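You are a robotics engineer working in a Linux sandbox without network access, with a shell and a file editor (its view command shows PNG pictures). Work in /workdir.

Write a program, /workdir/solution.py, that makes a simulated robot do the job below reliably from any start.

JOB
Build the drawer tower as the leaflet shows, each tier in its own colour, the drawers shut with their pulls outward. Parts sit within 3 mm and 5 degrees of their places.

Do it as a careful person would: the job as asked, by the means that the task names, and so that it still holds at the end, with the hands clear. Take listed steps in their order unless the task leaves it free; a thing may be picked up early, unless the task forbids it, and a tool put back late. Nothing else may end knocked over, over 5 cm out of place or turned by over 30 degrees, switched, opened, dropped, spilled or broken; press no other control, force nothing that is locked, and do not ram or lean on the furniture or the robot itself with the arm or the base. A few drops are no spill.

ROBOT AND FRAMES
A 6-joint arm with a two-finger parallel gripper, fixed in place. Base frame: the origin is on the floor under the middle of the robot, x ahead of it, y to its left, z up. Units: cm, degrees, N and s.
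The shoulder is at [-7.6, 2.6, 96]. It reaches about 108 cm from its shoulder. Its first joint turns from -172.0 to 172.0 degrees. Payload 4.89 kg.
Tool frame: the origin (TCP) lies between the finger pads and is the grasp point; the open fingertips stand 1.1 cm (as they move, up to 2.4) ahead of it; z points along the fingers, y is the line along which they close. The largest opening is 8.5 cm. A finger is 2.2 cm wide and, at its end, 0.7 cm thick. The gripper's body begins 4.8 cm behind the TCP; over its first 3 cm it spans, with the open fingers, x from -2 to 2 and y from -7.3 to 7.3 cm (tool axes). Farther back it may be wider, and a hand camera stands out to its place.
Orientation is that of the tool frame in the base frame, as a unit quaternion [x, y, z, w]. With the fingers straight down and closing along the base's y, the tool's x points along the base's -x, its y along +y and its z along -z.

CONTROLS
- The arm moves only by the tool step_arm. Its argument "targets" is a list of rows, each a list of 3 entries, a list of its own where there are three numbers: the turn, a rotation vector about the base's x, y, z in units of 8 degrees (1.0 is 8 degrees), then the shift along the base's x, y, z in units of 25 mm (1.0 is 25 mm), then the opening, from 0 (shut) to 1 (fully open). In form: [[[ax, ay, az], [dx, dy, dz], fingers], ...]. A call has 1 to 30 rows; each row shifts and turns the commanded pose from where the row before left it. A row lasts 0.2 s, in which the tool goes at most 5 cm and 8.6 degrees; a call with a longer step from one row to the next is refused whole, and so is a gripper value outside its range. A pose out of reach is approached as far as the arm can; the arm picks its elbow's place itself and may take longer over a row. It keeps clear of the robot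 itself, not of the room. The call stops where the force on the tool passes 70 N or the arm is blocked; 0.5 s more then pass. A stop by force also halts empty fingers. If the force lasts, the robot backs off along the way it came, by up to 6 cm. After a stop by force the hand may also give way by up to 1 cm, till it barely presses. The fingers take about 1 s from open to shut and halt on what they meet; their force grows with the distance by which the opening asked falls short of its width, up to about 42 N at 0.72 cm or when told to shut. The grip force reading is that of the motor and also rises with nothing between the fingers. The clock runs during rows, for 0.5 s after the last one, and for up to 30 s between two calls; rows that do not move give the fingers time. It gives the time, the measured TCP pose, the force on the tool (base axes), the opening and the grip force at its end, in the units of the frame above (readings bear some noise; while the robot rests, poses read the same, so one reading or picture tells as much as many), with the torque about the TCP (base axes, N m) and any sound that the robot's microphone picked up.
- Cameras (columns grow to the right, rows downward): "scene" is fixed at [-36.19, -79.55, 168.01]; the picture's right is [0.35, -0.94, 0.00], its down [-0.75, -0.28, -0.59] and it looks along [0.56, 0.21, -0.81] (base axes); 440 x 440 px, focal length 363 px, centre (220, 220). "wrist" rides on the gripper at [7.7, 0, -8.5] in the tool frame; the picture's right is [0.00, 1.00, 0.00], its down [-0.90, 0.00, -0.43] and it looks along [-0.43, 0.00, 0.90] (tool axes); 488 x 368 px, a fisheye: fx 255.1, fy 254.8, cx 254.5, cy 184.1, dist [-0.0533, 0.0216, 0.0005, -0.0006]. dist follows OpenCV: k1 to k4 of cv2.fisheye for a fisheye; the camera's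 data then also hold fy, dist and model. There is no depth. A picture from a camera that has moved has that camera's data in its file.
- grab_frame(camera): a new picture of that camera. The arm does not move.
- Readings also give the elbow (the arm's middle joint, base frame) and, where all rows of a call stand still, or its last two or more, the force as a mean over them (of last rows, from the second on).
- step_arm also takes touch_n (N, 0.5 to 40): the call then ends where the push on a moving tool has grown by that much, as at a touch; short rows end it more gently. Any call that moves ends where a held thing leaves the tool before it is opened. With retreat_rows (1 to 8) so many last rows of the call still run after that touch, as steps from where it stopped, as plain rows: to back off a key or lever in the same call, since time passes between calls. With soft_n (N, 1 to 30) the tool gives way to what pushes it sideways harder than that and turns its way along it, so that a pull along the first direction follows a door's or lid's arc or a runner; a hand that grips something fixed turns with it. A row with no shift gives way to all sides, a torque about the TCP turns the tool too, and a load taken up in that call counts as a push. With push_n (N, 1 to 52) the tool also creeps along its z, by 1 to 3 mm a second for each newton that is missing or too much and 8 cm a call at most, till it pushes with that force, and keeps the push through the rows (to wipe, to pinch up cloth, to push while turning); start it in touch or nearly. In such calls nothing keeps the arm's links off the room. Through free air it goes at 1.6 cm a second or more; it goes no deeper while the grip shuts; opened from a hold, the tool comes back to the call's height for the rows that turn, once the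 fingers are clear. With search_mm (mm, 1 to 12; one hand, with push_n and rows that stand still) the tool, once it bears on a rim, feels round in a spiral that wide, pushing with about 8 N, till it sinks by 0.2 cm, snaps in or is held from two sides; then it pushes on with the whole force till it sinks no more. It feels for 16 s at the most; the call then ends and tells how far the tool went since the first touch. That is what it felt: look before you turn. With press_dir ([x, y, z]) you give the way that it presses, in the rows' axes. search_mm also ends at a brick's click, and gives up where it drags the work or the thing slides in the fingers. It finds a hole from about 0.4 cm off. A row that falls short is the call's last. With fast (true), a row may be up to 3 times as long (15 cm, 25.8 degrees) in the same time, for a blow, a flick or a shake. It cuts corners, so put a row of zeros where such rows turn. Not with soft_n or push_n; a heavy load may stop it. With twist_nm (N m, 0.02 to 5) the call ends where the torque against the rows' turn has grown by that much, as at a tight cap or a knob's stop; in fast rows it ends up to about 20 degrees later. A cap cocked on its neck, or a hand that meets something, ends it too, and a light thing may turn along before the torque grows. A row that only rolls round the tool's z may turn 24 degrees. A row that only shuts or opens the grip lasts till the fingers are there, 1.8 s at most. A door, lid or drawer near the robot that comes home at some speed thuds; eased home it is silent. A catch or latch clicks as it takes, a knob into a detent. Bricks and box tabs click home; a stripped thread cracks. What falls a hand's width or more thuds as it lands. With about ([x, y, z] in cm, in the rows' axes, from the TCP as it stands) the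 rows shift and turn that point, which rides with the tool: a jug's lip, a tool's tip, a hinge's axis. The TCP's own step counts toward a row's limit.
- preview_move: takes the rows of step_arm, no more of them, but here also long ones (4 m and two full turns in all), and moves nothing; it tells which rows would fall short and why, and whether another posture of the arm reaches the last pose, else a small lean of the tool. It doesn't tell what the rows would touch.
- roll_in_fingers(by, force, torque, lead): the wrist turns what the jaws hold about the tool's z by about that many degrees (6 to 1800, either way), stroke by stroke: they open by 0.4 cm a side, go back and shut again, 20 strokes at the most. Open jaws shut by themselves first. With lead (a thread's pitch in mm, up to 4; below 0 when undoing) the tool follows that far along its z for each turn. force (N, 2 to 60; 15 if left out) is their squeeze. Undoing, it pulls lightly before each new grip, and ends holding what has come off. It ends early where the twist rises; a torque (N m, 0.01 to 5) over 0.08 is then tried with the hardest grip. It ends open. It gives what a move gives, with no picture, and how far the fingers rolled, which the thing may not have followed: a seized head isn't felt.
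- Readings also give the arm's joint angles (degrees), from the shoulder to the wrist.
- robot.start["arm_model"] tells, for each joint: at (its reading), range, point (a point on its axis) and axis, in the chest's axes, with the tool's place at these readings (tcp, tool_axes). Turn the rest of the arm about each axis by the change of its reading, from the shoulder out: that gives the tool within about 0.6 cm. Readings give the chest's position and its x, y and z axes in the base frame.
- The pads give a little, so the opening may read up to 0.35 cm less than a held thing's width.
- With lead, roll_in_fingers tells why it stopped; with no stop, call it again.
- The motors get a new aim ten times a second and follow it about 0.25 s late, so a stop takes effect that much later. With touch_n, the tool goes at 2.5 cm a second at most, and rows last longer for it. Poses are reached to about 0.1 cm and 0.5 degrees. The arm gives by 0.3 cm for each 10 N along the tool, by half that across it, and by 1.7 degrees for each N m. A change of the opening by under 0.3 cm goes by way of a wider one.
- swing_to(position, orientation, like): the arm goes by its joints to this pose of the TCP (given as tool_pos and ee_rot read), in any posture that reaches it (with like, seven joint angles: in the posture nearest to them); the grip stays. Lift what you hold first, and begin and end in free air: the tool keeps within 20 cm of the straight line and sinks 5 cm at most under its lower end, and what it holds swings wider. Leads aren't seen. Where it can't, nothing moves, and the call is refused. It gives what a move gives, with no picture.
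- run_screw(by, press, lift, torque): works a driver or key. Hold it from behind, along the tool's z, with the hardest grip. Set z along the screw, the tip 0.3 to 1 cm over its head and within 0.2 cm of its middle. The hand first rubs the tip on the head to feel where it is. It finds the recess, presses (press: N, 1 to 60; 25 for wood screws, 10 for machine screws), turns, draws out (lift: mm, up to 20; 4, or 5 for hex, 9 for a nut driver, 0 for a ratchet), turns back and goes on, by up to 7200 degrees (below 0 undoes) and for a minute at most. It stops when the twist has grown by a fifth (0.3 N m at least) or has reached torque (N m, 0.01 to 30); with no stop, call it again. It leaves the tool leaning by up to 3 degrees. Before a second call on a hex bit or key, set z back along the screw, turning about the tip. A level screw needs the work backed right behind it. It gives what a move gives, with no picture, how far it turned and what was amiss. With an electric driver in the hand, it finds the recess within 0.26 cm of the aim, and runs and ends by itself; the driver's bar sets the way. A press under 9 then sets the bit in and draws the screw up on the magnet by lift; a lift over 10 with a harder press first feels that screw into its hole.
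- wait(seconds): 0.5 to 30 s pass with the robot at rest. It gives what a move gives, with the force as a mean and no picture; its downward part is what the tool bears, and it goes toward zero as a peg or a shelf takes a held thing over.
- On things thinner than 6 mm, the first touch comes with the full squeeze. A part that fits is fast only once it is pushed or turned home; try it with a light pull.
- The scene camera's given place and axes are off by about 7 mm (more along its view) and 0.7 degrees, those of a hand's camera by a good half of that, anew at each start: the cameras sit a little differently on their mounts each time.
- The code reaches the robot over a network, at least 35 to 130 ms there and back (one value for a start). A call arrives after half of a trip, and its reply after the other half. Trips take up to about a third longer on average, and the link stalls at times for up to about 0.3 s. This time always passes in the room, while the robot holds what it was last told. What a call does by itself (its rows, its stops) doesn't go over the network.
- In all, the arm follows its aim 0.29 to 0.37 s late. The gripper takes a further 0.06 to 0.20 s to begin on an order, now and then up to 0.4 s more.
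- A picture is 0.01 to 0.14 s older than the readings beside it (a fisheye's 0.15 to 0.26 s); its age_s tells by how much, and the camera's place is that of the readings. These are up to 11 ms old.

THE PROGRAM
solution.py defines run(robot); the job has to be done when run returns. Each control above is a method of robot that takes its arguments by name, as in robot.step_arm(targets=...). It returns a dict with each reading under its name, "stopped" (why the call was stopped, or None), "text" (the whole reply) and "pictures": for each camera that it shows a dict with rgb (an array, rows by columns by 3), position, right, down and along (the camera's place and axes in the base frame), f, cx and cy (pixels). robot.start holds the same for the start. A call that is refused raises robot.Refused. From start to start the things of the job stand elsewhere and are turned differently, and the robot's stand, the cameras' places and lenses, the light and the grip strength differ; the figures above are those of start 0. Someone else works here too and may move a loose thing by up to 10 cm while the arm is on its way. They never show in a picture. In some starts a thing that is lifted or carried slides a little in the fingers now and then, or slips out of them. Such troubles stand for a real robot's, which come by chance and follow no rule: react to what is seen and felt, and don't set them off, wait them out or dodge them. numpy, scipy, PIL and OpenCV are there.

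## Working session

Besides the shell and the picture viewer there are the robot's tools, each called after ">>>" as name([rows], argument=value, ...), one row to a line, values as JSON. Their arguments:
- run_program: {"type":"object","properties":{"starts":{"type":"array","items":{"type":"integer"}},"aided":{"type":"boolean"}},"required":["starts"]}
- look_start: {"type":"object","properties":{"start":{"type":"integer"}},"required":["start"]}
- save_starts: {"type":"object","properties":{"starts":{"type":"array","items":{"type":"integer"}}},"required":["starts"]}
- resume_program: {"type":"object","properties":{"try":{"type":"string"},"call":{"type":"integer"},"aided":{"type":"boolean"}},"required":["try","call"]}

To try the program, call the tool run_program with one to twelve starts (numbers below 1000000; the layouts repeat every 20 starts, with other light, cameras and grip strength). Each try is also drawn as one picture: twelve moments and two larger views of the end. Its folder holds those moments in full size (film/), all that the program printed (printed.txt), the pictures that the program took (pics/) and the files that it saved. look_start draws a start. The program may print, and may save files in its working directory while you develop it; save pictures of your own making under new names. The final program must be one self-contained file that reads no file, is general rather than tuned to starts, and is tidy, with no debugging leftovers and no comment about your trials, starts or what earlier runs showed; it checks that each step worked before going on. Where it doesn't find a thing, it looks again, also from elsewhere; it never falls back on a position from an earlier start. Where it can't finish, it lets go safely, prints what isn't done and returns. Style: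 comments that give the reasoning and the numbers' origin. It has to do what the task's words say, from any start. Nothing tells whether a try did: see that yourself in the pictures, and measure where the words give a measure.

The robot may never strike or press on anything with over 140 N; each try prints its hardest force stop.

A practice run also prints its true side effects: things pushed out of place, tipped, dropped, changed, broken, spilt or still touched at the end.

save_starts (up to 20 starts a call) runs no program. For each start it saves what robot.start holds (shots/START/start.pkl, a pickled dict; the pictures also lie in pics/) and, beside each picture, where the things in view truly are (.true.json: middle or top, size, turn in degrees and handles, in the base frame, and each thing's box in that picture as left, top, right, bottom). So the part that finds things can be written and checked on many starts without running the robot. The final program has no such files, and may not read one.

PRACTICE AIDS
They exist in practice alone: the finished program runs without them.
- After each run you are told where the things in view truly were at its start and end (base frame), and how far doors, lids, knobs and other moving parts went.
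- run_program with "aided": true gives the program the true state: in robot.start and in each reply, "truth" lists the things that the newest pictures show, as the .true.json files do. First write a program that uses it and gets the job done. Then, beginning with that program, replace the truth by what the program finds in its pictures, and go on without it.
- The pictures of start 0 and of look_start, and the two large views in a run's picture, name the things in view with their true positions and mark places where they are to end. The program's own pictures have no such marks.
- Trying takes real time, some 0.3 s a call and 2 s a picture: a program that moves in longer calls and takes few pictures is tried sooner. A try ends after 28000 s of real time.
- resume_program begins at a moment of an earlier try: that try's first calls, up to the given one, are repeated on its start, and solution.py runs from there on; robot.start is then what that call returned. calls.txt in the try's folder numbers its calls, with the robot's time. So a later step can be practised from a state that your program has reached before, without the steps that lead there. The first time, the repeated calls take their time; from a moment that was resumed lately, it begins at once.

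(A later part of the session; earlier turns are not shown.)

```bash
cd /workdir && cat src/75_planner.py src/65_grips.py
```

```text
# ---------------------------------------------------------------------------
# Choosing grips and places.
# ---------------------------------------------------------------------------

class Planner(Surveyor):
    def free_line(self, pose, way, gap, things, margin=0.15):
        """Is there room for the hand at the pose and on the straight way from it?"""
        return all(self.paths.room(shift(*way * share) @ pose, gap, things, enough=margin) >= margin
                   for share in np.linspace(0, 1, int(length(way) / 1.2) + 2))

    def reaches(self, tool):
        """Leaning by over 55 degrees, the hand would come too near the table. The last joint keeps a few
        degrees in hand, as a part may turn out to stand a little differently."""
        joints = self.kinematics.joints(tool) if tilt_of(tool) > 125 else None
        return joints is not None and abs(joints[5]) < self.kinematics.limits[5, 1] - 3

    def way_out(self, part, grip):
        """The hand's way off a part, per cm of height: straight up, but along the fingers from one that may be open to the side."""
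        along = (part.pose @ grip.taking)[:3, 2]
        return np.array([0, 0, 1]) if part.upright else along / along[2]

    def hover_over(self, part, grip, height=3.5):
        """The pose from which the part is looked at last, with the fingertips so far above it."""
        grasp = part.pose @ grip.taking
        rise = carry(part.pose, part.shape.corners)[:, 2].max() + height - carry(grasp, [0, 0, tip_ahead(grip.width)])[2]
        return shift(*self.way_out(part, grip) * rise) @ grasp

    def can_take(self, part, grip, things):
        grasp = part.pose @ grip.taking
        if not self.reaches(grasp):
            return False
        hover = self.hover_over(part, grip)
        # The fingers' links have corners that the balls leave out, and must not brush the tower.
        swept = [carry_balls(blend(grasp, hover, share), hand_balls(round(grip.open, 1))) for share in np.linspace(0, 1, 7)]
        return (self.paths.room(hover, max(grip.open, PEEP), things) > 1.0
                and (part in self.built or clearance(np.vstack(swept), self.built) > 1.0)
                and self.free_line(grasp, hover[:3, 3] - grasp[:3, 3], grip.open, things, margin=0.3)
                and self.paths.room(grasp, grip.open, [part]) > 0.1)

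    def can_lower(self, part, grip, goal, things):
        ways = np.unique([[0, 0, 1], self.way_out(part.at(goal), grip)], axis=0)
        return all(self.free_line(goal @ grip.tool, HEADROOM * way, grip.let_go, things) for way in ways)

    def left_out(self, grip, goal, things):
        """How far a drawer must still stand out when the hand lets go; None if it would tip out then."""
        for out in (2.8, 3.3, 3.8):
            if self.free_line(goal @ shift(y=-out) @ grip.tool, -8 * goal[:3, 1], grip.let_go, things, 0.3):
                return out
        return None

    def can_build(self, part, grip, goal, things):
        if part.kind == "small drawer":     # held across its front end, with the camera looking at the tower
            return (grip.width > 5 and grip.tool[1, 0] < 0 and grip.tool[1, 3] < -2
                    and self.left_out(grip, goal, things) is not None)
        return self.can_lower(part, grip, goal, things)

    def way_round(self, part, grip, goal, can_put, things):
        """The goal, or one alike, at which the part can be put with this grip; None if there is none."""
        ways = [way for way in (goal @ turn(z=yaw) for yaw in ALIKE.get(part.kind, [0]))
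                if self.reaches(way @ grip.tool) and can_put(part, grip, way, things)]
        # The wrist nearest to its middle has the camera on the robot's side.
        return min(ways, key=lambda way: abs(self.kinematics.joints(way @ grip.tool)[5]), default=None)

    def plan(self, parts, goal, can_put, but=(), also=()):
        """The best of the parts, a grip that serves both to take it and to put it at the goal, and that goal."""
        options = [(grip.cost + 1.5 * self.failed.count(grip) + self.kinematics.polar(part.middle)[0] / 100, part, grip)
                   for part in parts for grip in grips_for(part.kind)]
        for _, part, grip in sorted(options, key=lambda option: option[0]):
            if self.reaches(part.pose @ grip.taking):
                things = [*self.things(part, *but), *also]
                way = self.way_round(part, grip, goal, can_put, things)
                if way is not None and self.can_take(part, grip, things):
                    return part, grip, way
        return None

    def level_ground(self, part):
        """See bare_spots. Of the places that parts have left, only those in which they came are known to be level."""
        vacated = [old for old in [*self.vacated, part] if any(length(old.middle - first.middle) < 1 for first in self.surveyed)]
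        return bare_spots(self.survey, self.kinematics.spot(65, self.ahead, 0), 50, self.surveyed, vacated)

    def open_places(self, part, cost_of, attitude=UPRIGHT, widest=180, farthest=86):
        """Poses in which the part would stand on a bare surface, clear of everything, cheapest first.

        They face the robot to within `widest` degrees. About 63 cm off the hub, the arm has most choice.
        """
        others, depth = self.things(part), self.level_ground(part)
        radius, bearing, askew = (axis.ravel() for axis in np.meshgrid(
            np.arange(48, farthest, 1.5), self.ahead + np.arange(-42, 42, 1.2), np.arange(-widest, widest + 1, 15)))
        low, high = np.sort(carry(attitude, part.shape.outline[0]), 0)
        outline = (np.linspace(low[0], high[0], 8)[:, None] + 1j * np.linspace(low[1], high[1], 6)).ravel()
        middles = complex(*self.kinematics.hub[:2]) + radius * np.exp(1j * np.radians(bearing))
        yaws = bearing - 90 + askew
        points = middles[:, None] + outline * np.exp(1j * np.radians(yaws))[:, None]
        margin = depth(np.dstack([points.real, points.imag])).min(1)
        costs = (cost_of(np.c_[middles.real, middles.imag]) + np.abs(radius - 63) / 4 + np.abs(askew) / 12
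                 - 1.5 * np.minimum(margin, 3))
        left = margin > (1.6 if part.kind == "side" else 0.4)      # on its end, a side topples if it so much as grazes a rim
        while left.any():
            best = np.where(left, costs, np.inf).argmin()
            pose = levelled(part.at(shift(middles[best].real, middles[best].imag) @ turn(z=yaws[best]) @ attitude), 0)
            balls = carry_balls(pose, part.shape.balls)
            left[best] = False
            if clearance(balls, others) > 1.5 and clearance(balls, [self.leaflet], 10) >= 10:
                log("place", left.sum(), round(costs[best], 1), radius[best], round(bearing[best]), askew[best], round(margin[best], 1))
                yield pose
                left &= (np.abs(middles - middles[best]) > 2.5) | (np.abs(askew - askew[best]) > 15)

    @property
    def workplace(self):
        """Where the tower stands, or else would best stand."""
        return self.tower[:2, 3] if self.built else self.kinematics.spot(63, self.ahead, 0)[:2]

    def resting_places(self, part):
        """Places to stand a part aside: where it or its like stood, or in the open but not near the tower.

        The hand turns a tumbled part by a quarter at most, so that may have to lie in another way first.
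        """
        former = [old.pose for old in self.vacated[::-1] if old.kind == part.kind and tilt_of(old.pose) < 3
                  and (in_rack(old) or part.kind not in RACKED) and not any(clash(old, thing, 0) for thing in self.things(part))]

        def cost_of(spots):
            apart = np.minimum(25, np.linalg.norm(spots - self.workplace, axis=1))
            return np.linalg.norm(spots - part.middle[:2], axis=1) / 12 - apart / 2

        def halfway(pose):      # from there, a grip that also serves upright must reach it
            return any(grip.tool[2, 2] < -0.6 and self.can_take(part.at(pose), grip, self.things(part))
                       for grip in grips_for(part.kind))

        if part.kind in RACKED:
            yield from former
        else:
            yield from former[:1]
            yield from itertools.islice(self.open_places(part, cost_of), 60)
        for attitude in TUMBLED.get(part.kind, [])[:3] * (not part.upright or part is self.held):
            yield from filter(halfway, itertools.islice(self.open_places(part, cost_of, attitude), 60))

    def ways_into_open(self, side):
        """Ways for a flat side over the bare table to where it can be pinched, in steps of 1 cm and 10 degrees, shortest first."""
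        others, depth, middle = self.things(side), self.level_ground(side), shift(*side.middle)
        pinches = [Grip(FLAT_SIDE, heading, -45) for heading in (90, 270)]

        def room(pose):
            balls = carry_balls(pose, side.shape.balls)
            astir = box_distance(carry(inverse(side.pose), balls[:, :3]), side.shape.outline) > 0
            return clearance(balls, others, 0.6) if depth(balls[astir]).all() else -np.inf

        def in_open(pose, slip):
            poses = [levelled(side.at(pose @ shift(0, y, z)), 0) for y, z in {(slip, 0), (-slip, 0), (0, slip), (0, -slip)}]
            tips = carry(pose, [(0, 0, WALL / 2 + sign * pinches[0].open / 2) for sign in (-1, 1)])
            return depth(tips).min() > slip and any(all(self.can_take(side.at(one), pinch, others) for one in poses) for pinch in pinches)

        queue, met = collections.deque([((0, 0, 0), [side.pose], room(side.pose))]), {(0, 0, 0)}
        while queue:
            steps, way, clear = queue.popleft()
            if in_open(way[-1], 0.8 * (len(way) > 1)):      # it may not follow the fingers exactly
                yield way
            for x, y, angle in np.add(steps, list(itertools.product((0, -1, 1), repeat=3))):
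                if (x, y, angle) not in met and len(way) < 25 and abs(angle) < 10:
                    met.add((x, y, angle))
                    pose = shift(x, y) @ middle @ turn(z=10 * angle) @ inverse(middle) @ side.pose
                    if room(pose) >= min(clear + 0.05, 0.6):
                        queue.append(((x, y, angle), way + [pose], room(pose)))

    def plan_drag(self, side):
        """The fingertips on a flat side and its way into the open. None if it lies there already, or cannot get there."""
        presses = [Grip(ON_FACE, heading, lean) for lean in (0, -20, 20, -35) for heading in (0, 180, 90, 270)]

        def serves(press, poses):
            return all(self.free_line(pose @ press.tool, np.array([0, 0, 3]), press.width, self.things(side), 0.3) for pose in poses)

        presses = [press for press in presses if serves(press, [side.pose])]
        for way in itertools.islice(self.ways_into_open(side), 30 * bool(presses)):
            if len(way) == 1:
                break
            for press in presses:
                if serves(press, way):
                    return press, way
        return None

    def tower_sites(self, base):
        """Places for the base: facing the robot, near where it lies and far from the parts that come last."""
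        late = np.array([part.middle[:2] for part in self.loose if part.kind in ("small drawer", "cup")]).reshape(-1, 2)
        sides = sorted((part for part in self.loose if (part.kind, part.colour) == STEPS[1][:2]),
                       key=lambda part: self.kinematics.polar(part.middle))

        def cost_of(spots):
            return (np.maximum(0, 22 - np.linalg.norm(spots[:, None] - late, axis=2)).sum(1) / 4
                    + np.maximum(0, np.linalg.norm(spots - base.middle[:2], axis=1) - 15) / 2)

        # Beyond 82 cm the arm could not lower the upper deck.
        sites = list(itertools.islice(self.open_places(base, cost_of, widest=30, farthest=80), 40))
        # The first sides stand at the rack's far end, where few grips reach. Those grips must serve here too.
        yield from (site for site in sites if all(
            self.plan([side], site @ shift(z=-FEET) @ place, self.can_build, [base, *sides[:i]], [base.at(site)])
            for i, side in enumerate(sides) for _, _, place in STEPS[1:3]))
        yield from sites


# ---------------------------------------------------------------------------
# Where the parts belong, and where they can be held.
# ---------------------------------------------------------------------------

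def floor_of(tier):
    """Height above the table of the surface on which tier 0, 1, 2 or the top's load (3) stands."""
    return FEET + tier * TIER + PLATE


DRAWER_Y = -0.15    # shut, as the leaflet's view from above shows it: 1 mm short of the back wall
SMALL_X = 3.1       # midway between the deck's middle rib and a side

WIDE_PLACE = shift(0, DRAWER_Y, floor_of(0))

# The leaflet's steps 1 to 11: kind, colour and place in the tower's frame.
STEPS = [
    ("base", "pink", shift(z=FEET)),
    *[("side", "pink", shift(x, 0, floor_of(0))) for x in (-SIDE_X, SIDE_X)],
    ("wide drawer", "pink", WIDE_PLACE),
    *[("divider", "yellow", shift(x, DRAWER_Y, floor_of(0) + 0.28)) for x in (-GROOVE_X, GROOVE_X)],
    ("deck", "white", shift(z=FEET + TIER)),
    *[("side", "white", shift(x, 0, floor_of(1))) for x in (-SIDE_X, SIDE_X)],
    ("deck", "blue", shift(z=FEET + 2 * TIER)),
    *[("side", "blue", shift(x, 0, floor_of(2))) for x in (-SIDE_X, SIDE_X)],
    ("top", "blue", shift(z=FEET + 3 * TIER)),
    *[("small drawer", colour, shift(x, DRAWER_Y, floor_of(tier)))
      for tier, colour in ((1, "white"), (2, "blue")) for x in (-SMALL_X, SMALL_X)],
    ("cup", "pink", shift(3.265, 2.09, floor_of(3))),
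]

# For each kind: the lowest point that the fingertips may reach (x, y, z), the axis along which the
# fingers close, the width between them, and a cost for being off balance.
BACK_WALL = [(x, 4.815, 1.9, "y", 0.37, abs(x) / 2) for x in (0, -3, 3)]
HOLDS = {
    "base": BACK_WALL,
    "deck": BACK_WALL,
    "top": [(0.86, 1.25, 0.9, "x", 0.34, 0), (0.86, -1.85, 0.9, "x", 0.34, 0.3), (2.9, -0.29, 0.9, "y", 0.34, 0.8),
            (-1.3, 4.455, 0.9, "y", 0.31, 2), (-1.3, -4.455, 0.9, "y", 0.31, 2)],
    "side": [(0, y, 1.8, "x", 0.87, abs(y) / 2) for y in (0, -2.5, 2.5)],
    "divider": [(0, y, 2.25, "x", 0.3, abs(y)) for y in (0, -2, 2)],
    "wide drawer": [(0, -4.54, 2.87, "y", 0.25, 0), (-3.9, -4.54, 2.0, "y", 0.25, 2), (3.9, -4.54, 2.0, "y", 0.25, 2),
                    (0, 4.54, 2.0, "y", 0.25, 0), (-5.84, 0, 2.0, "x", 0.25, 1), (5.84, 0, 2.0, "x", 0.25, 1)],
    # The higher hold passes over a tray's rim.
    "small drawer": [(0, y, z, "x", 5.8, abs(y) / 6 + 2 * (z - 1.3)) for y in (0, -3.2, 3.2) for z in (1.3, 1.9)]
                    + [(x, 4.54, 2.0, "y", 0.25, 2 + abs(x)) for x in (0, -0.9, 0.9)]
                    + [(0, -4.54, 2.87, "y", 0.25, 2.5),
                       (-2.755, 0, 2.0, "x", 0.25, 1.5), (2.755, 0, 2.0, "x", 0.25, 1.5)],
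    "cup": [(0, 0, 3.2, axis, 4.2, 0) for axis in "xy"],
}

# A side that lies flat is pinched across its height by the fingertips' corners, which fit between its lower tabs.
# A quarter turn of the hand then stands it on its end, where the other holds can be reached.
FLAT_SIDE = (-0.3, 0, WALL / 2, "z", WALL, 0)
ON_FACE = (0.435, 0, WALL / 2, "z", 2.0, 0)     # not a hold: two fingertips that press on it, to drag it

PEEP = 5.0      # gap through which the camera sees a part between the fingers
BALANCED = 4.1  # a drawer that stands out less than this has its weight on the deck
HEADROOM = 7.0  # the hand rises so far to come clear of a side
# How far a part must rise to be out of its rack, and how far it sinks into its place in the tower.
LIFT = {"side": 6.5, "divider": 4.5, "base": 3, "deck": 3, "top": 3, "wide drawer": 3, "small drawer": 3, "cup": 3}
LEAD_IN = {"side": 0.7, "divider": 3.87, "deck": 0.7, "top": 0.7, "wide drawer": 4.6, "cup": 1.6}


class Grip:
    """The tool's pose in a part's frame, with the fingers' gap when holding it, coming to it and leaving it.

    The hand leans only about the line along which the fingers close. Where that does not reach a far side,
    the fingers come askew by `tip` and so tip the side, as far as its tabs' play in the rack allows.
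    """

    def __init__(self, hold, heading, lean, tip=0):
        x, y, z, axis, self.width, cost = hold
        self.cost = cost + abs(lean) / 10 + abs(tip) / 2 + (lean > 30) / 2     # from low down, the camera sees less
        tabs = 1.4 * (axis == "z")
        self.open, self.let_go = min(WIDEST, self.width + tabs + 1.6 + abs(tip) / 8), self.width + tabs + 1.0
        # The tips move ahead as they close, so the shut fingers decide. Leaning, one of their corners dips.
        fingers = pointing(heading, lean) @ shift(z=-tip_ahead(self.width))
        if axis == "z":
            self.tool = shift(x, y, z) @ turn(y=90) @ fingers @ shift(-1.1 * np.sign(lean))
        else:
            self.tool = shift(x, y, z + 1.1 * abs(np.sin(np.radians(lean)))) @ fingers
        self.taking = turn(y=tip) @ self.tool


@functools.cache
def grips_for(kind):
    """All grips, best first."""
    def too_deep(grip):     # a box that reaches in behind the pads makes the fingers curl
        points = carry(inverse(grip.tool), SHAPES[kind].points)
        return grip.width > 1 and (points[np.abs(points[:, 0]) < 2, 2] < tip_ahead(grip.width) - 4.5).any()

    tips = range(-12, 13, 4) if kind == "side" else [0]
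    leans = range(-170, 181, 10) if kind in TUMBLED and kind != "side" else range(-50, 51, 10)
    grips = [Grip(hold, (90 if hold[3] == "x" else 0) + side, lean, tip)
             for hold in HOLDS[kind] for side in (0, 180) for lean in leans for tip in tips]
    if kind == "side":
        grips += [Grip(FLAT_SIDE, heading, lean) for heading in (90, 270) for lean in (-45, -37, -53, 37)]
    return sorted(itertools.filterfalse(too_deep, grips), key=lambda grip: grip.cost)
```

```bash
cd /workdir && cat src/50_finding.py src/20_shapes.py
```

```text
# ---------------------------------------------------------------------------
# Finding: pictures are laid flat onto level planes, where templates are slid over them.
# ---------------------------------------------------------------------------

class Chart:
    """Maps of colours and of edges, for any height, averaged over the views."""

    DIRECTIONS = 12

    def __init__(self, views, spots, margin, cell, hiders=()):
        """It covers the spots and `margin` around them. What the `hiders` hide is left out."""
        self.views, self.cell, self.hiders, self.layers = views, cell, hiders, {}
        spots = np.atleast_2d(spots)[:, :2]
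        axes = [np.arange(a - margin, b + margin, cell) for a, b in zip(spots.min(0), spots.max(0))]
        self.xy = np.stack(np.meshgrid(*axes, indexing="ij"), -1)
        self.free = [view.uncovered() for view in views]

    def layer(self, z):
        """Keys are the colours' names, the numbers of the edges' directions, and "seen"."""
        if z not in self.layers:
            size, sums = self.xy.shape[:2], collections.defaultdict(float)
            points = np.c_[self.xy.reshape(-1, 2), np.full(np.prod(size), z)]
            for view, free in zip(self.views, self.free):
                uv, inside = view.project(points)
                for part in self.hiders:
                    back, outline = inverse(part.pose), part.shape.outline + [[-0.4], [0.4]]
                    inside &= ~ray_blocked(carry(back, view.camera[:3, 3]), carry(back, points), outline)
                uv = uv.reshape(*size, 2).astype(np.float32)
                seen = inside.reshape(size) * cv2.remap(free, uv, None, cv2.INTER_NEAREST)
                # A view counts less the farther off and the more aslant it is.
                rays = points - view.camera[:3, 3]
                weight = (seen * (30 * rays[:, 2] / (rays ** 2).sum(1)).reshape(size) ** 4).astype(np.float32)
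                if weight.any():
                    sums["seen"] += weight
                    for key, value in self.features(view.colours(uv)):
                        sums[key] += weight * value
            total = sums.pop("seen", np.zeros(size, np.float32))
            self.layers[z] = collections.defaultdict(lambda: 0 * total, seen=total)
            self.layers[z].update({key: value / (total + 1e-6) for key, value in sums.items()})
        return self.layers[z]

    def features(self, flat):
        for colour, mask in colour_masks(flat).items():
            yield colour, cv2.blur(mask.astype(np.float32), (3, 3))
        gx, gy = (cv2.Sobel(flat, -1, *order, scale=1 / 8) for order in ((0, 1), (1, 0)))
        cosine, sine = (cv2.GaussianBlur(part.sum(2), (0, 0), 0.8) for part in (gx * gx - gy * gy, 2 * gx * gy))
        for i in range(self.DIRECTIONS):
            angle = 2 * np.pi * i / self.DIRECTIONS
            across = np.maximum(0, -float(np.cos(angle)) * cosine - float(np.sin(angle)) * sine)
            strength = across / (across + 0.02 ** 2)
            # Only edges within some 20 degrees of this direction count.
            yield i, strength * (across / (np.hypot(cosine, sine) + 1e-9)) ** 2

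    def places(self, template, yaws, count):
        """The best places (score, pose) for a template of rows (x, y, z, colour or direction, weight)."""
        xy = np.array([row[:2] for row in template])
        margin = int(np.linalg.norm(xy, axis=1).max() / self.cell) + 2
        padded, size, peaks = {}, self.xy.shape[:2], []
        for yaw in yaws:
            score = np.zeros(size, np.float32)
            offsets = np.round(xy @ turn(z=yaw)[:2, :2].T / self.cell).astype(int) + margin
            for (i, j), (_, _, z, feature, weight) in zip(offsets, template):
                if not isinstance(feature, str):
                    feature = round((feature + yaw) * self.DIRECTIONS / 180) % self.DIRECTIONS
                key = round(z), feature, weight
                if key not in padded:
                    padded[key] = np.pad(np.float32(weight) * self.layer(round(z))[feature], margin)
                score += padded[key][i:i + size[0], j:j + size[1]]
            cells = np.argwhere((score == cv2.dilate(score, np.ones((7, 7)))) & (score > 0.6 * score.max()))
            peaks += [(score[i, j], *self.xy[i, j], yaw) for i, j in cells]
        best = []
        for score, x, y, yaw in sorted(peaks, reverse=True):
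            if all(np.hypot(x - b[1], y - b[2]) > 1.6 or abs(wrap(yaw - b[3])) > 25 for b in best):
                best.append((score, x, y, yaw))
                if len(best) == count:
                    break
        return [(score, shift(x, y) @ turn(z=yaw)) for score, x, y, yaw in best]


# The leaflet is an A3 sheet that leans back by 30 degrees. These are its coloured pictures and
# some blank spots, in cm to the right of and up from the middle of its lower edge.
LEAFLET_MARKS = {
    "blue": [(10, 4.5), (14.5, 3), (9, 7), (-4, 6), (-16, 4.7), (-8, 14), (8, 13.5), (16, 13.5), (0, 13.3)],
    "pink": [(14.2, 6.2), (-4, 2.3), (-2.8, 7.7), (-13, 8.5), (-16, 1.8), (-16, 11), (-8, 11), (0, 11), (8, 11),
             (16, 11), (-16, 21), (-8, 20.3), (0, 20.5), (8, 20), (16.5, 19.8)],
    "white": [(3, 5), (-9.5, 5), (18.5, 4), (12, 28.5), (-12, 2), (4, 12), (-4, 13), (12, 12), (-4, 19), (4, 19)]}


def find_leaflet(views, hub):
    """The leaflet, or None unless at least half of its marks are seen."""
    template = [(a, b * 0.5, TABLE + b * 0.866, colour, 1 / 34)
                for colour, marks in LEAFLET_MARKS.items() for a, b in marks]
    for share, pose in Chart(views, hub, 130, 0.8).places(template, range(-180, 180, 3), 30):
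        # The kit has the same colours. But the leaflet stands behind it and faces the robot, to be read.
        away = pose[:2, 3] - hub[:2]
        if share > 0.5 and length(away) > 70 and away @ pose[:2, 1] > 0.75 * length(away):
            return Part("leaflet from afar", "white", shift(z=TABLE) @ pose @ turn(x=-30))
    return None


def resting(kind, attitude):
    """The pose of a part in this attitude, with its middle over the origin, between table and tray."""
    shape = SHAPES[kind]
    middle, lowest = carry(attitude, shape.middle), carry(attitude, shape.corners)[:, 2].min()
    return shift(-middle[0], -middle[1], TABLE + TRAY / 2 - lowest) @ attitude


def template_of(part):
    """The level edges and the coloured spots that the part shows from above."""
    shape, rows = part.shape, []
    eye = carry(inverse(part.pose), part.middle + [0, 0, 200])
    points, along = carry(part.pose, shape.points), shape.along @ part.pose[:3, :3].T
    keep = (shape.outer & (np.abs(along[:, 2]) < 0.1) & (shape.outward @ part.pose[2, :3] > 0)
            & ~ray_blocked(eye, shape.probes, shape.boxes))
    for point, way in zip(points[keep], along[keep]):
        if all(length(point - row[:3]) > 0.9 for row in rows):
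            rows.append((*point, np.degrees(np.arctan2(way[1], way[0]))))
    spots = carry(part.pose, shape.spots[~ray_blocked(eye, shape.spots, shape.boxes)])
    colour = part.colour
    if colour == "white":       # in shade it is as grey as the trays, so only faces in full light count
        spots, colour = spots[box_distance(carry(inverse(part.pose), spots - [0, 0, 0.04]), shape.boxes) < 0], "bright"
    spots = spots[spots[:, 2] > TABLE + 0.45]
    spots = spots[::len(spots) // 24 + 1]
    # The few edges across a long part tell more than the many along it.
    counts = collections.Counter(round(row[3]) % 180 for row in rows)
    weights = np.array([counts[round(row[3]) % 180] ** -0.6 for row in rows])
    return ([(*row, 0.6 * weight / weights.sum()) for row, weight in zip(rows, weights)]
            + [(*spot, colour, 0.4 / len(spots)) for spot in spots])


def clash(a, b, slack):
    """Would the two parts reach into each other's outlines by more than `slack`, or be one and the same?"""
    return length(a.middle - b.middle) < 1.5 or any(
        (box_distance(carry(inverse(q.pose) @ p.pose, p.shape.balls[:, :3]), q.shape.outline) - p.shape.balls[:, 3]).min() < -slack
        for p, q in ((a, b), (b, a)))


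def shown(part, view, others=()):
    """The share of the part that the view should show."""
    return view.visible(carry(part.pose, part.shape.balls[::3, :3]), others).mean()


def nearest_views(part, views, count):
    """The views that show most of the part, and largest."""
    return sorted(views, key=lambda view: shown(part, view) / length(part.middle - view.camera[:3, 3]))[-count:]


def underside(part):
    """Height of the surface on which the part stands."""
    return carry(part.pose, part.shape.corners)[:, 2].min() - {"base": FEET, "side": 0.1}.get(part.kind, 0) * part.upright


def in_rack(part):
    return part.kind in RACKED and tilt_of(part.pose) < 3 and abs(underside(part) - TABLE - TRAY) < 0.2


def levelled(part, level=None):
    """The part's pose with its underside at this level, or else on the table or a tray, whichever is nearer."""
    height = underside(part) - TABLE
    return shift(z=(TRAY * (height > TRAY / 2) if level is None else level) - height) @ part.pose


BORNE_OUT = 0.62    # parts in their true places score 0.75 to 0.98


def judge(part, views, others):
    """How well the pictures bear out the part in its place, from 0 to 1."""
    return support([part], views, others) * min(1, colour_share(part, views, others) / 0.7)


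def evidence(part, views, others):
    """To weigh poses against each other: an edge that is seen speaks for one about as much as a missing edge against it."""
    hit, total = tally([part], views, others)
    return hit - 0.45 * total


def face_about(part, views, others):
    """Only a pull, a low wall or an opening tells front from back, so weigh both ways, over all views so far."""
    if not part.upright:    # from farther off, an open side looks like a closed one
        views = [view for view in views if length(part.middle - view.camera[:3, 3]) < 26]
    elif part.kind in ALIKE:
        return
    centre = shift(z=part.shape.middle[2])
    twin = part.at(part.pose @ centre @ turn(*180 * np.round(part.pose[2, :3])) @ inverse(centre))
    part.facing += evidence(part, views, others) - evidence(twin, views, others)
    if part.facing < 0:
        part.pose, part.facing = twin.pose, -part.facing


def likely_places(kind, colour, chart, attitude):
    """Poses at which the chart looks like such a part in this attitude, best first."""
    model = Part(kind, colour, resting(kind, attitude))
    yaws = range(0, 360 // len(ALIKE.get(kind, [0])) if model.upright else 360, 5)
    return [pose @ model.pose for _, pose in chart.places(template_of(model), yaws, 40)]


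def settled(guess, views, others, across=0.7):
    """The guess fitted to the views, on the table or on a tray, whichever they bear out better."""
    levels = (TRAY,) if guess.kind in RACKED and tilt_of(guess.pose) < 20 else (0, TRAY)    # the racks stand on a tray
    tries = [guess.at(levelled(guess, level)) for level in levels]
    for part in tries:
        fit([part], views, others, resting_frame(part), (1, 1, 0.02, 1e-3, 1e-3, 6), (across, 0.7, 0, 0, 0, 4), (3, 2, 2))
    return max(tries, key=lambda part: support([part], views, others))


def propped(part, views, others):
    """The part as it is or, if the views clearly bear that out better, with one side propped up."""
    frame, tries = resting_frame(part), [part]
    for axis, angle in itertools.product("xy", (-12, -6, 6, 12)):
        tries.append(settled(part.at(frame @ turn(**{axis: angle}) @ inverse(frame) @ part.pose), views, others))
        fit(tries[-1:], views, others, resting_frame(tries[-1]), (0.3, 0.3, 0.3, 3, 3, 2), (0, 0, 0.3, 3, 3, 0))
    return max(tries, key=lambda trial: support([trial], views, others) + 0.08 * (trial is part))


def confirm(kind, colour, count, choices, views, others, fallen):
    """Fit the first few guesses that lie clear of the `others`; returns up to `count` true parts.

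    Each of the choices is a list of poses in one attitude. A `fallen` part may lie on a rim or on its neighbour.
    """
    def clear_of(things, part, more=0):
        slack = 1.0 if fallen and not (kind in RACKED and part.upright) else 0.3
        return not any(clash(part, thing, slack + more) for thing in things)

    def possible(part):     # what little shows of a place that is mostly hidden would fit almost anything
        return clear_of(others, part, 0.3) and any(shown(part, view, others) > 0.35 for view in views)

    scored, found = [], []
    for poses in choices:
        for guess in itertools.islice(filter(possible, (Part(kind, colour, pose) for pose in poses)), 3 + 3 * count):
            near = nearest_views(guess, views, 4)
            across = 1.3 if kind in RACKED else 0.7     # the chart may take a thin part's lower edge for its upper one
            part = settled(guess, near, others, across)
            if judge(part, near, others) > 0.4:     # from nearer by, a second fit may get it right
                part = max(part, settled(part, near, others, across), key=lambda part: support([part], near, others))
                if fallen and not in_rack(part):
                    part = propped(part, near, others)
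                face_about(part, nearest_views(part, views, 6), others)
                log("  guess", part, part.middle, round(tilt_of(part.pose)), round(judge(part, near, others), 2), round(evidence(part, near, others), 1)) if fallen else None
                # Out of its rack, a thin part has so few edges that other things may happen to fit them.
                stray = kind in RACKED and not in_rack(part)
                if judge(part, near, others) > BORNE_OUT and not (stray and evidence(part, near, others) < 10):
                    scored.append((evidence(part, near, others), part))
    for _, part in sorted(scored, key=lambda pair: -pair[0]):
        if len(found) < count and clear_of(found + others, part):
            found.append(part)
    return found


def bare_spots(views, around, reach, things, vacated):
    """A measure for points: how far inside the bare table they lie, or inside a `vacated` part's place."""
    chart = Chart(views, around, reach, 0.5, things)
    layer, size = chart.layer(TABLE), chart.xy.shape[:2]

    def distance(part):
        cells = np.dstack([chart.xy, np.full(size, part.middle[2])]).reshape(-1, 3)
        return box_distance(carry(inverse(part.pose), cells), part.shape.outline).reshape(size)

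    shaded = np.min([distance(part) for part in things], 0) < 4       # shadows have edges too
    plain = np.max([layer[i] for i in range(chart.DIRECTIONS)], 0) < 0.5
    bare = np.where(shaded, layer["bright"] > 0.7, (layer["bright"] > 0.85) & plain)
    for part in vacated:
        on_table = underside(part) < TABLE + TRAY / 2       # on a tray, its rim may be hidden right behind the part
        bare |= distance(part) < (np.where(layer["seen"] > 0, 1.5, 3) if on_table else 0.5)
    bare = np.pad(cv2.morphologyEx(bare.astype(np.uint8), cv2.MORPH_CLOSE, np.ones((2, 2)))[1:-1, 1:-1], 1)
    inside = cv2.distanceTransform(bare, cv2.DIST_L2, 5) * chart.cell

    def depth(points):
        index = np.round((points[..., :2] - chart.xy[0, 0]) / chart.cell).astype(int).clip(0, np.array(size) - 1)
        return inside[index[..., 0], index[..., 1]]
    return depth


# ---------------------------------------------------------------------------
# The kit. Sizes were measured by fitting these models to close pictures from
# many sides. Each part's x runs across the tower, y to its back and z up.
# ---------------------------------------------------------------------------

class Shape:
    """A solid made of boxes, less `cut`, plus `extra`, with points along its edges.

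    With `taper`, its foot is narrower than its top by that share.
    """

    SPACING = 0.3

    def __init__(self, solid, cut=(), extra=(), taper=0.0):
        spans = np.array([*solid, *cut, *extra], float).reshape(-1, 3, 2)
        self.grid = [np.unique(spans[:, a].round(3)) for a in range(3)]
        cells = np.stack(np.meshgrid(*[(g[1:] + g[:-1]) / 2 for g in self.grid], indexing="ij"), -1)
        self.filled = np.zeros(cells.shape[:3], bool)
        for i, span in enumerate(spans):
            inside = ((cells > span[:, 0]) & (cells < span[:, 1])).all(-1)
            self.filled[inside] = not len(solid) <= i < len(solid) + len(cut)
        self.boxes = self._merge_cells()
        self.low, self.high = self.boxes[:, 0].min(0), self.boxes[:, 1].max(0)
        self.outline = np.array([[self.low, self.high]])
        self.middle, self.radius = (self.low + self.high) / 2, length(self.high - self.low) / 2
        self.corners = np.array(list(itertools.product(*zip(self.low, self.high))))
        self.balls = balls_in(self.outline, 0.7)
        self._trace_edges()
        self.probes = self.points + 0.012 * self.outward    # just outside the boxes, to tell which points are hidden
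        self.points[:, :2] *= 1 - taper * (1 - self.points[:, 2:] / self.high[2])
        self._spot_faces()

    def _merge_cells(self):
        left, boxes = self.filled.copy(), []
        while left.any():
            low = np.argwhere(left)[0]
            high = low + 1
            for a in range(3):
                step = np.eye(3, dtype=int)[a]
                while high[a] < left.shape[a] and self.filled[tuple(map(slice, low, high + step))].all():
                    high = high + step
            left[tuple(map(slice, low, high))] = False
            boxes.append([[self.grid[a][end[a]] for a in range(3)] for end in (low, high)])
        return np.array(boxes)

    def _trace_edges(self):
        """A grid line is an outer edge where one of its four cells is filled, an inner one with three."""
        rows, padded = [], np.pad(self.filled, 1)
        for a in range(3):
            b, c = (a + 1) % 3, (a + 2) % 3
            cells = padded.transpose(a, b, c)[1:-1]
            for j, k in itertools.product(range(len(self.grid[b])), range(len(self.grid[c]))):
                first = 0
                for four, run in itertools.groupby(map(tuple, cells[:, j:j + 2, k:k + 2].reshape(-1, 4))):
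                    last = first + len(list(run))
                    begin, end = self.grid[a][first] + 0.1, self.grid[a][last] - 0.1   # corners are blurred
                    first = last
                    if sum(four) not in (1, 3) or end - begin < 0.07:
                        continue
                    outer = sum(four) == 1
                    odd = four.index(outer)
                    point, outward = np.zeros(3), np.zeros(3)
                    point[[b, c]] = self.grid[b][j], self.grid[c][k]
                    outward[[b, c]] = (np.array([odd // 2, odd % 2]) * 2 - 1) * (-1 if outer else 1)
                    count = max(1, int((end - begin) / self.SPACING))
                    for i in range(count):
                        point[a] = begin + (i + 0.5) / count * (end - begin)
                        rows.append([*point, *np.eye(3)[a], *outward, outer, a * 10000 + j * 100 + k])
        rows = np.array(rows)
        self.points, self.along, self.outward = rows[:, :3], rows[:, 3:6], rows[:, 6:9]
        self.outer = rows[:, 9] > 0
        _, self.line, counts = np.unique(rows[:, 10], return_inverse=True, return_counts=True)
        self.rarity = counts[self.line] ** -0.7     # short edges tell parts apart; long ones are everywhere

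    def _spot_faces(self):
        """Points just off the surface, to read the part's colour at."""
        spots = []
        for low, high in self.boxes:
            counts = np.maximum(1, ((high - low) / 1.2).astype(int))
            for a, side in itertools.product(range(3), (0, 1)):
                axes = [low[i] + (np.arange(counts[i]) + 0.5) / counts[i] * (high - low)[i] for i in range(3)]
                axes[a] = [high[a] + 0.02 if side else low[a] - 0.02]
                spots += itertools.product(*axes)
        spots = np.array(spots)
        self.spots = spots[box_distance(spots, self.boxes) > 0.01]


TABLE = 75.0        # height of the table's top
TRAY = 0.5          # the floor of the kit's trays lies this much higher
PLATE = 0.8         # thickness of base, decks and top
FEET = 0.2          # under the base
WALL = 4.6          # clear height of a tier
TIER = PLATE + WALL
ROUNDED = 0.03      # edges are rounded, so they appear this much lower
FACE = PLATE - ROUNDED
SIDE_X = 6.55       # middle of the side panels' slots
GROOVE_X = 2.0      # middle of the wide drawer's grooves


def slots(*middles):
    return mirrored(mirrored([(6.25, 6.85, y - 0.65, y + 0.65, -1, 1) for y in middles], 0), 1)


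def drawer(half, extra=()):
    """Origin under the middle of the box; the pull points to -y."""
    return Shape([(-half, half, -4.65, 4.65, 0, 4.2 - ROUNDED), (-1.27, 1.27, -5.97, -4.65, 2.28, 2.67)],
                 [(0.24 - half, half - 0.24, -4.42, 4.42, 0.28, 5)], extra)


FLOOR = (-7.15, 7.15, -5, 5, 0, FACE)
BACK = (-6.02, 6.02, 4.63, 5, FACE, 5.3 - ROUNDED)
RIBS = mirrored(mirrored([(x - 0.1, x + 0.1, 4.0, 4.42, 0.28, 3.35)
                          for x in (GROOVE_X - 0.32, GROOVE_X + 0.32)], 0), 1)
SHAPES = {
    "base": Shape([FLOOR, BACK], slots(1.4)),
    "deck": Shape([FLOOR, BACK, (-0.05, 0.05, -4.3, 4.63, FACE, 1.1)], slots(1.4, 3.6)),
    "top": Shape([FLOOR, (-5.82, 5.82, -4.61, 4.61, FACE, 2.4 - ROUNDED)],
                 slots(3.6) + [(-5.5, 0.69, -4.3, 4.3, FACE, 3), (1.03, 5.5, -4.3, -0.46, FACE, 3),
                               (1.03, 5.5, -0.12, 4.3, FACE, 3)]),
    # A side's origin lies under its body, between the lower tabs. The tabs are chamfered, so they look slimmer.
    "side": Shape([(-0.435, 0.435, -4.95, 4.95, 0, WALL - ROUNDED)]
                  + mirrored([(-0.18, 0.18, 3.02, 4.06, WALL - ROUNDED, WALL + 0.68), (-0.2, 0.2, 0.85, 1.95, -0.7, 0)], 1)),
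    "divider": Shape([(-0.14, 0.14, -4.3, 4.3, 0, 3.68)]),
    "wide drawer": drawer(5.94, RIBS),
    "small drawer": drawer(2.86),
    # The cup's upright corners are well rounded, so they are cut back.
    "cup": Shape([(-2.12, 2.12, -2.12, 2.12, 0, 6.2 - ROUNDED)],
                 [(-1.89, 1.89, -1.89, 1.89, 0.25, 7)] + mirrored(mirrored([(2, 3, 2, 3, -1, 7)], 0), 1), taper=0.08),
    # The leaflet is an A3 sheet with a stand behind it. Room is spared for the scene camera's or hand camera's error.
    "sheet": Shape([(-21, 21, 0, 0.3, 0, 29.7)]),
    "leaflet from afar": Shape([(-22.5, 22.5, -1.5, 3, 0, 31.2)]),
    "leaflet": Shape([(-21.6, 21.6, -0.4, 3, 0, 30.3)]),
}

# What the kit holds, in the order in which it is looked for: large and hard to mistake first.
# A deck's few edges would also fit the top, but not the other way round.
KIT = [("base", "pink", 1), ("top", "blue", 1), ("deck", "blue", 1), ("deck", "white", 1),
       ("wide drawer", "pink", 1), ("small drawer", "blue", 2), ("small drawer", "white", 2),
       ("cup", "pink", 1), ("side", "blue", 2), ("side", "white", 2), ("side", "pink", 2),
       ("divider", "yellow", 2)]

PLATES = ("base", "deck", "top")
RACKED = {"side": 3.6, "divider": 3.0}      # these cannot stand by themselves and come in racks, so far apart

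# Turns about z that leave a part looking and fitting the same.
ALIKE = {"side": (0, 180), "divider": (0, 180), "cup": (0, 90, 180, 270)}

# How parts may come to lie after a fall. Their upper side is toward -y, where the hand comes from.
UPRIGHT, ON_BACK = np.eye(4), turn(z=180) @ turn(x=-90)
TUMBLED = {"small drawer": [ON_BACK, turn(y=90) @ ON_BACK, turn(y=-90) @ ON_BACK, turn(y=180)],
           "wide drawer": [ON_BACK], "cup": [ON_BACK],
           "side": [turn(x=90), turn(y=-90)]}       # on its end, and flat


class Part:
    def __init__(self, kind, colour, pose):
        self.kind, self.colour, self.shape, self.pose = kind, colour, SHAPES[kind], pose
        self.facing = 0.0       # how much speaks for this end being the front
        self.place = None       # in the tower's frame, once it is built in

    @property
    def on_end(self):
        return self.kind == "side" and abs(self.pose[2, 1]) > 0.7

    def __str__(self):
        return f"{self.colour} {self.kind}"

    @property
    def middle(self):
        return carry(self.pose, self.shape.middle)

    @property
    def upright(self):
        return tilt_of(self.pose) < 45

    def at(self, pose):
        return Part(self.kind, self.colour, pose)
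```

```bash
cd /workdir && cat dev/e61.py; for s in 1158 1159 1162 1163 1164; do echo "== $s"; grep -E "TEST|drag|pressed|TROUBLE" runs/063_start$s/log.txt | cut -c1-170 | head -12; done
```

```text
# practice only: open the fingers on the way to the tower at some steps, and let the recovery carry on
_go = Builder.go
_plan = {}
def choose(rng):
    if rng.random() < .5: return [rng.choice([1, 2]), rng.choice([7, 8])]
    return [rng.choice([1, 2, 10, 11]), rng.choice([3, 6, 9, 12, 13, 15, 17])]
def go(b, goal, legs=None):
    if b.surveyed and 'rng' not in _plan:
        _plan['rng'] = rng = np.random.default_rng(int(abs(b.loose[0].middle[0]) * 1e5))
        _plan['steps'] = [int(k) for k in choose(rng)]; log('TEST steps', _plan['steps'])
    if b.held and len(b.built) in _plan['steps'] and length(goal[:2, 3] - b.tower[:2, 3]) < 20 and b.held.upright:
        _plan['steps'].remove(len(b.built)); rng = _plan['rng']
        if rng.random() < .6:
            _go(b, goal, legs)
        else:
            legs = b.way_to(goal); i = int(np.argmax([len(l) for l in legs]))
            b.arm.along(legs[:i] + [legs[i][:int(len(legs[i]) * rng.uniform(.4, 1)) + 1]])
        log('TEST drop', b.held, b.arm.pose[:3, 3], carry(inverse(b.tower), b.arm.pose[:3, 3]))
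        b.arm.set_fingers(b.grip.width + .6); b.arm.follow([], 2)
        raise Trouble('practice drop')
    return _go(b, goal, legs)
Builder.go = go
TRIES = 5
== 1158
TEST steps [2, 7]
TEST drop pink side [ 28.56 -57.38  82.55] [ 7.07 -1.85  7.57]
TROUBLE practice drop call 101 216.9
drag pink side [ 27.5  -59.32  75.44] None
TROUBLE the pink side cannot be reached call 120 286.4
drag pink side [ 27.48 -59.3   75.44] None
TROUBLE the pink side cannot be reached call 136 351.5
drag pink side [ 27.5  -59.29  75.44] None
TROUBLE the pink side cannot be reached call 152 414.7
drag pink side [ 27.48 -59.3   75.44] None
TROUBLE the pink side cannot be reached call 168 479.1
== 1159
TEST steps [2, 8]
TEST drop pink side [ 34.34 -61.76  82.5 ] [7.11 0.08 7.52]
TROUBLE practice drop call 103 200.1
drag pink side [ 31.11 -63.53  75.44] None
TROUBLE the pink side cannot be reached call 121 263.1
drag pink side [ 31.12 -63.57  75.44] None
TROUBLE the pink side cannot be reached call 137 327.1
drag pink side [ 31.11 -63.57  75.44] None
TROUBLE the pink side cannot be reached call 153 389.9
drag pink side [ 31.1  -63.56  75.44] None
TROUBLE the pink side cannot be reached call 169 453.1
== 1162
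TEST steps [1, 7]
TEST drop pink side [ 50.42 -79.39  89.01] [12.1  10.48 13.99]
TROUBLE practice drop call 71 155.2
drag pink side [ 52.67 -79.65  75.92] None
drag pink side [ 52.67 -79.65  75.92] None
TROUBLE the pink side cannot be reached call 119 288.4
drag pink side [ 52.6  -79.56  76.2 ] [ 3. -3.  0. -0.  0. -0.]
  pressed [-0.03 -0.15 -0.15  0.25  0.22  0.19] [-0.2 -1.3 -0.5]
  dragged [ 0.06  0.14 -0.44  0.01 -0.27  0.4 ] [-0.5  0.7  4. ] None
drag pink side [ 55.57 -81.71  76.71] None
TROUBLE the pink side does not stand as it was last seen call 147 361.4
drag pink side [ 55.74 -81.93  75.43] None
== 1163
TEST steps [2, 7]
TEST drop pink side [ 45.65 -65.06  82.61] [ 7.17 -1.14  7.63]
TROUBLE practice drop call 95 218.7
drag pink side [ 45.1  -67.21  75.44] [ 6.55 -6.23  0.    0.    0.   40.  ]
  pressed [ 0.01 -0.01  0.76  0.08  0.31  0.11] [ 0.9  0.2 -0.4]
  dragged [-0.03 -0.04 -0.02 -0.    0.   -0.62] [-1.  -0.6  6.7] None
drag pink side [ 50.54 -74.02  75.44] None
TROUBLE a part slipped out of the fingers call 290 581.8
TEST drop white side [ 52.48 -52.48  87.67] [-7.23 -0.08 12.69]
TROUBLE practice drop call 353 697.7
drag white side [ 52.57 -49.09  76.17] None
drag white side [ 52.57 -49.09  76.17] None
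== 1164
TEST steps [2, 8]
TROUBLE the pink base does not stand as it was last seen call 32 94.5
TEST drop pink side [ 41.76 -32.81  82.42] [ 7.2  -0.03  7.45]
TROUBLE practice drop call 106 232.1
drag pink side [ 39.52 -35.35  75.43] None
TROUBLE the pink side cannot be reached call 124 296.3
drag pink side [ 39.47 -35.3   75.92] None
TROUBLE the pink side cannot be reached call 140 361.6
drag pink side [ 39.52 -35.34  75.43] None
TROUBLE the pink side cannot be reached call 156 425.5
drag pink side [ 39.53 -35.35  75.44] None
TROUBLE the pink side cannot be reached call 172 488.5
```

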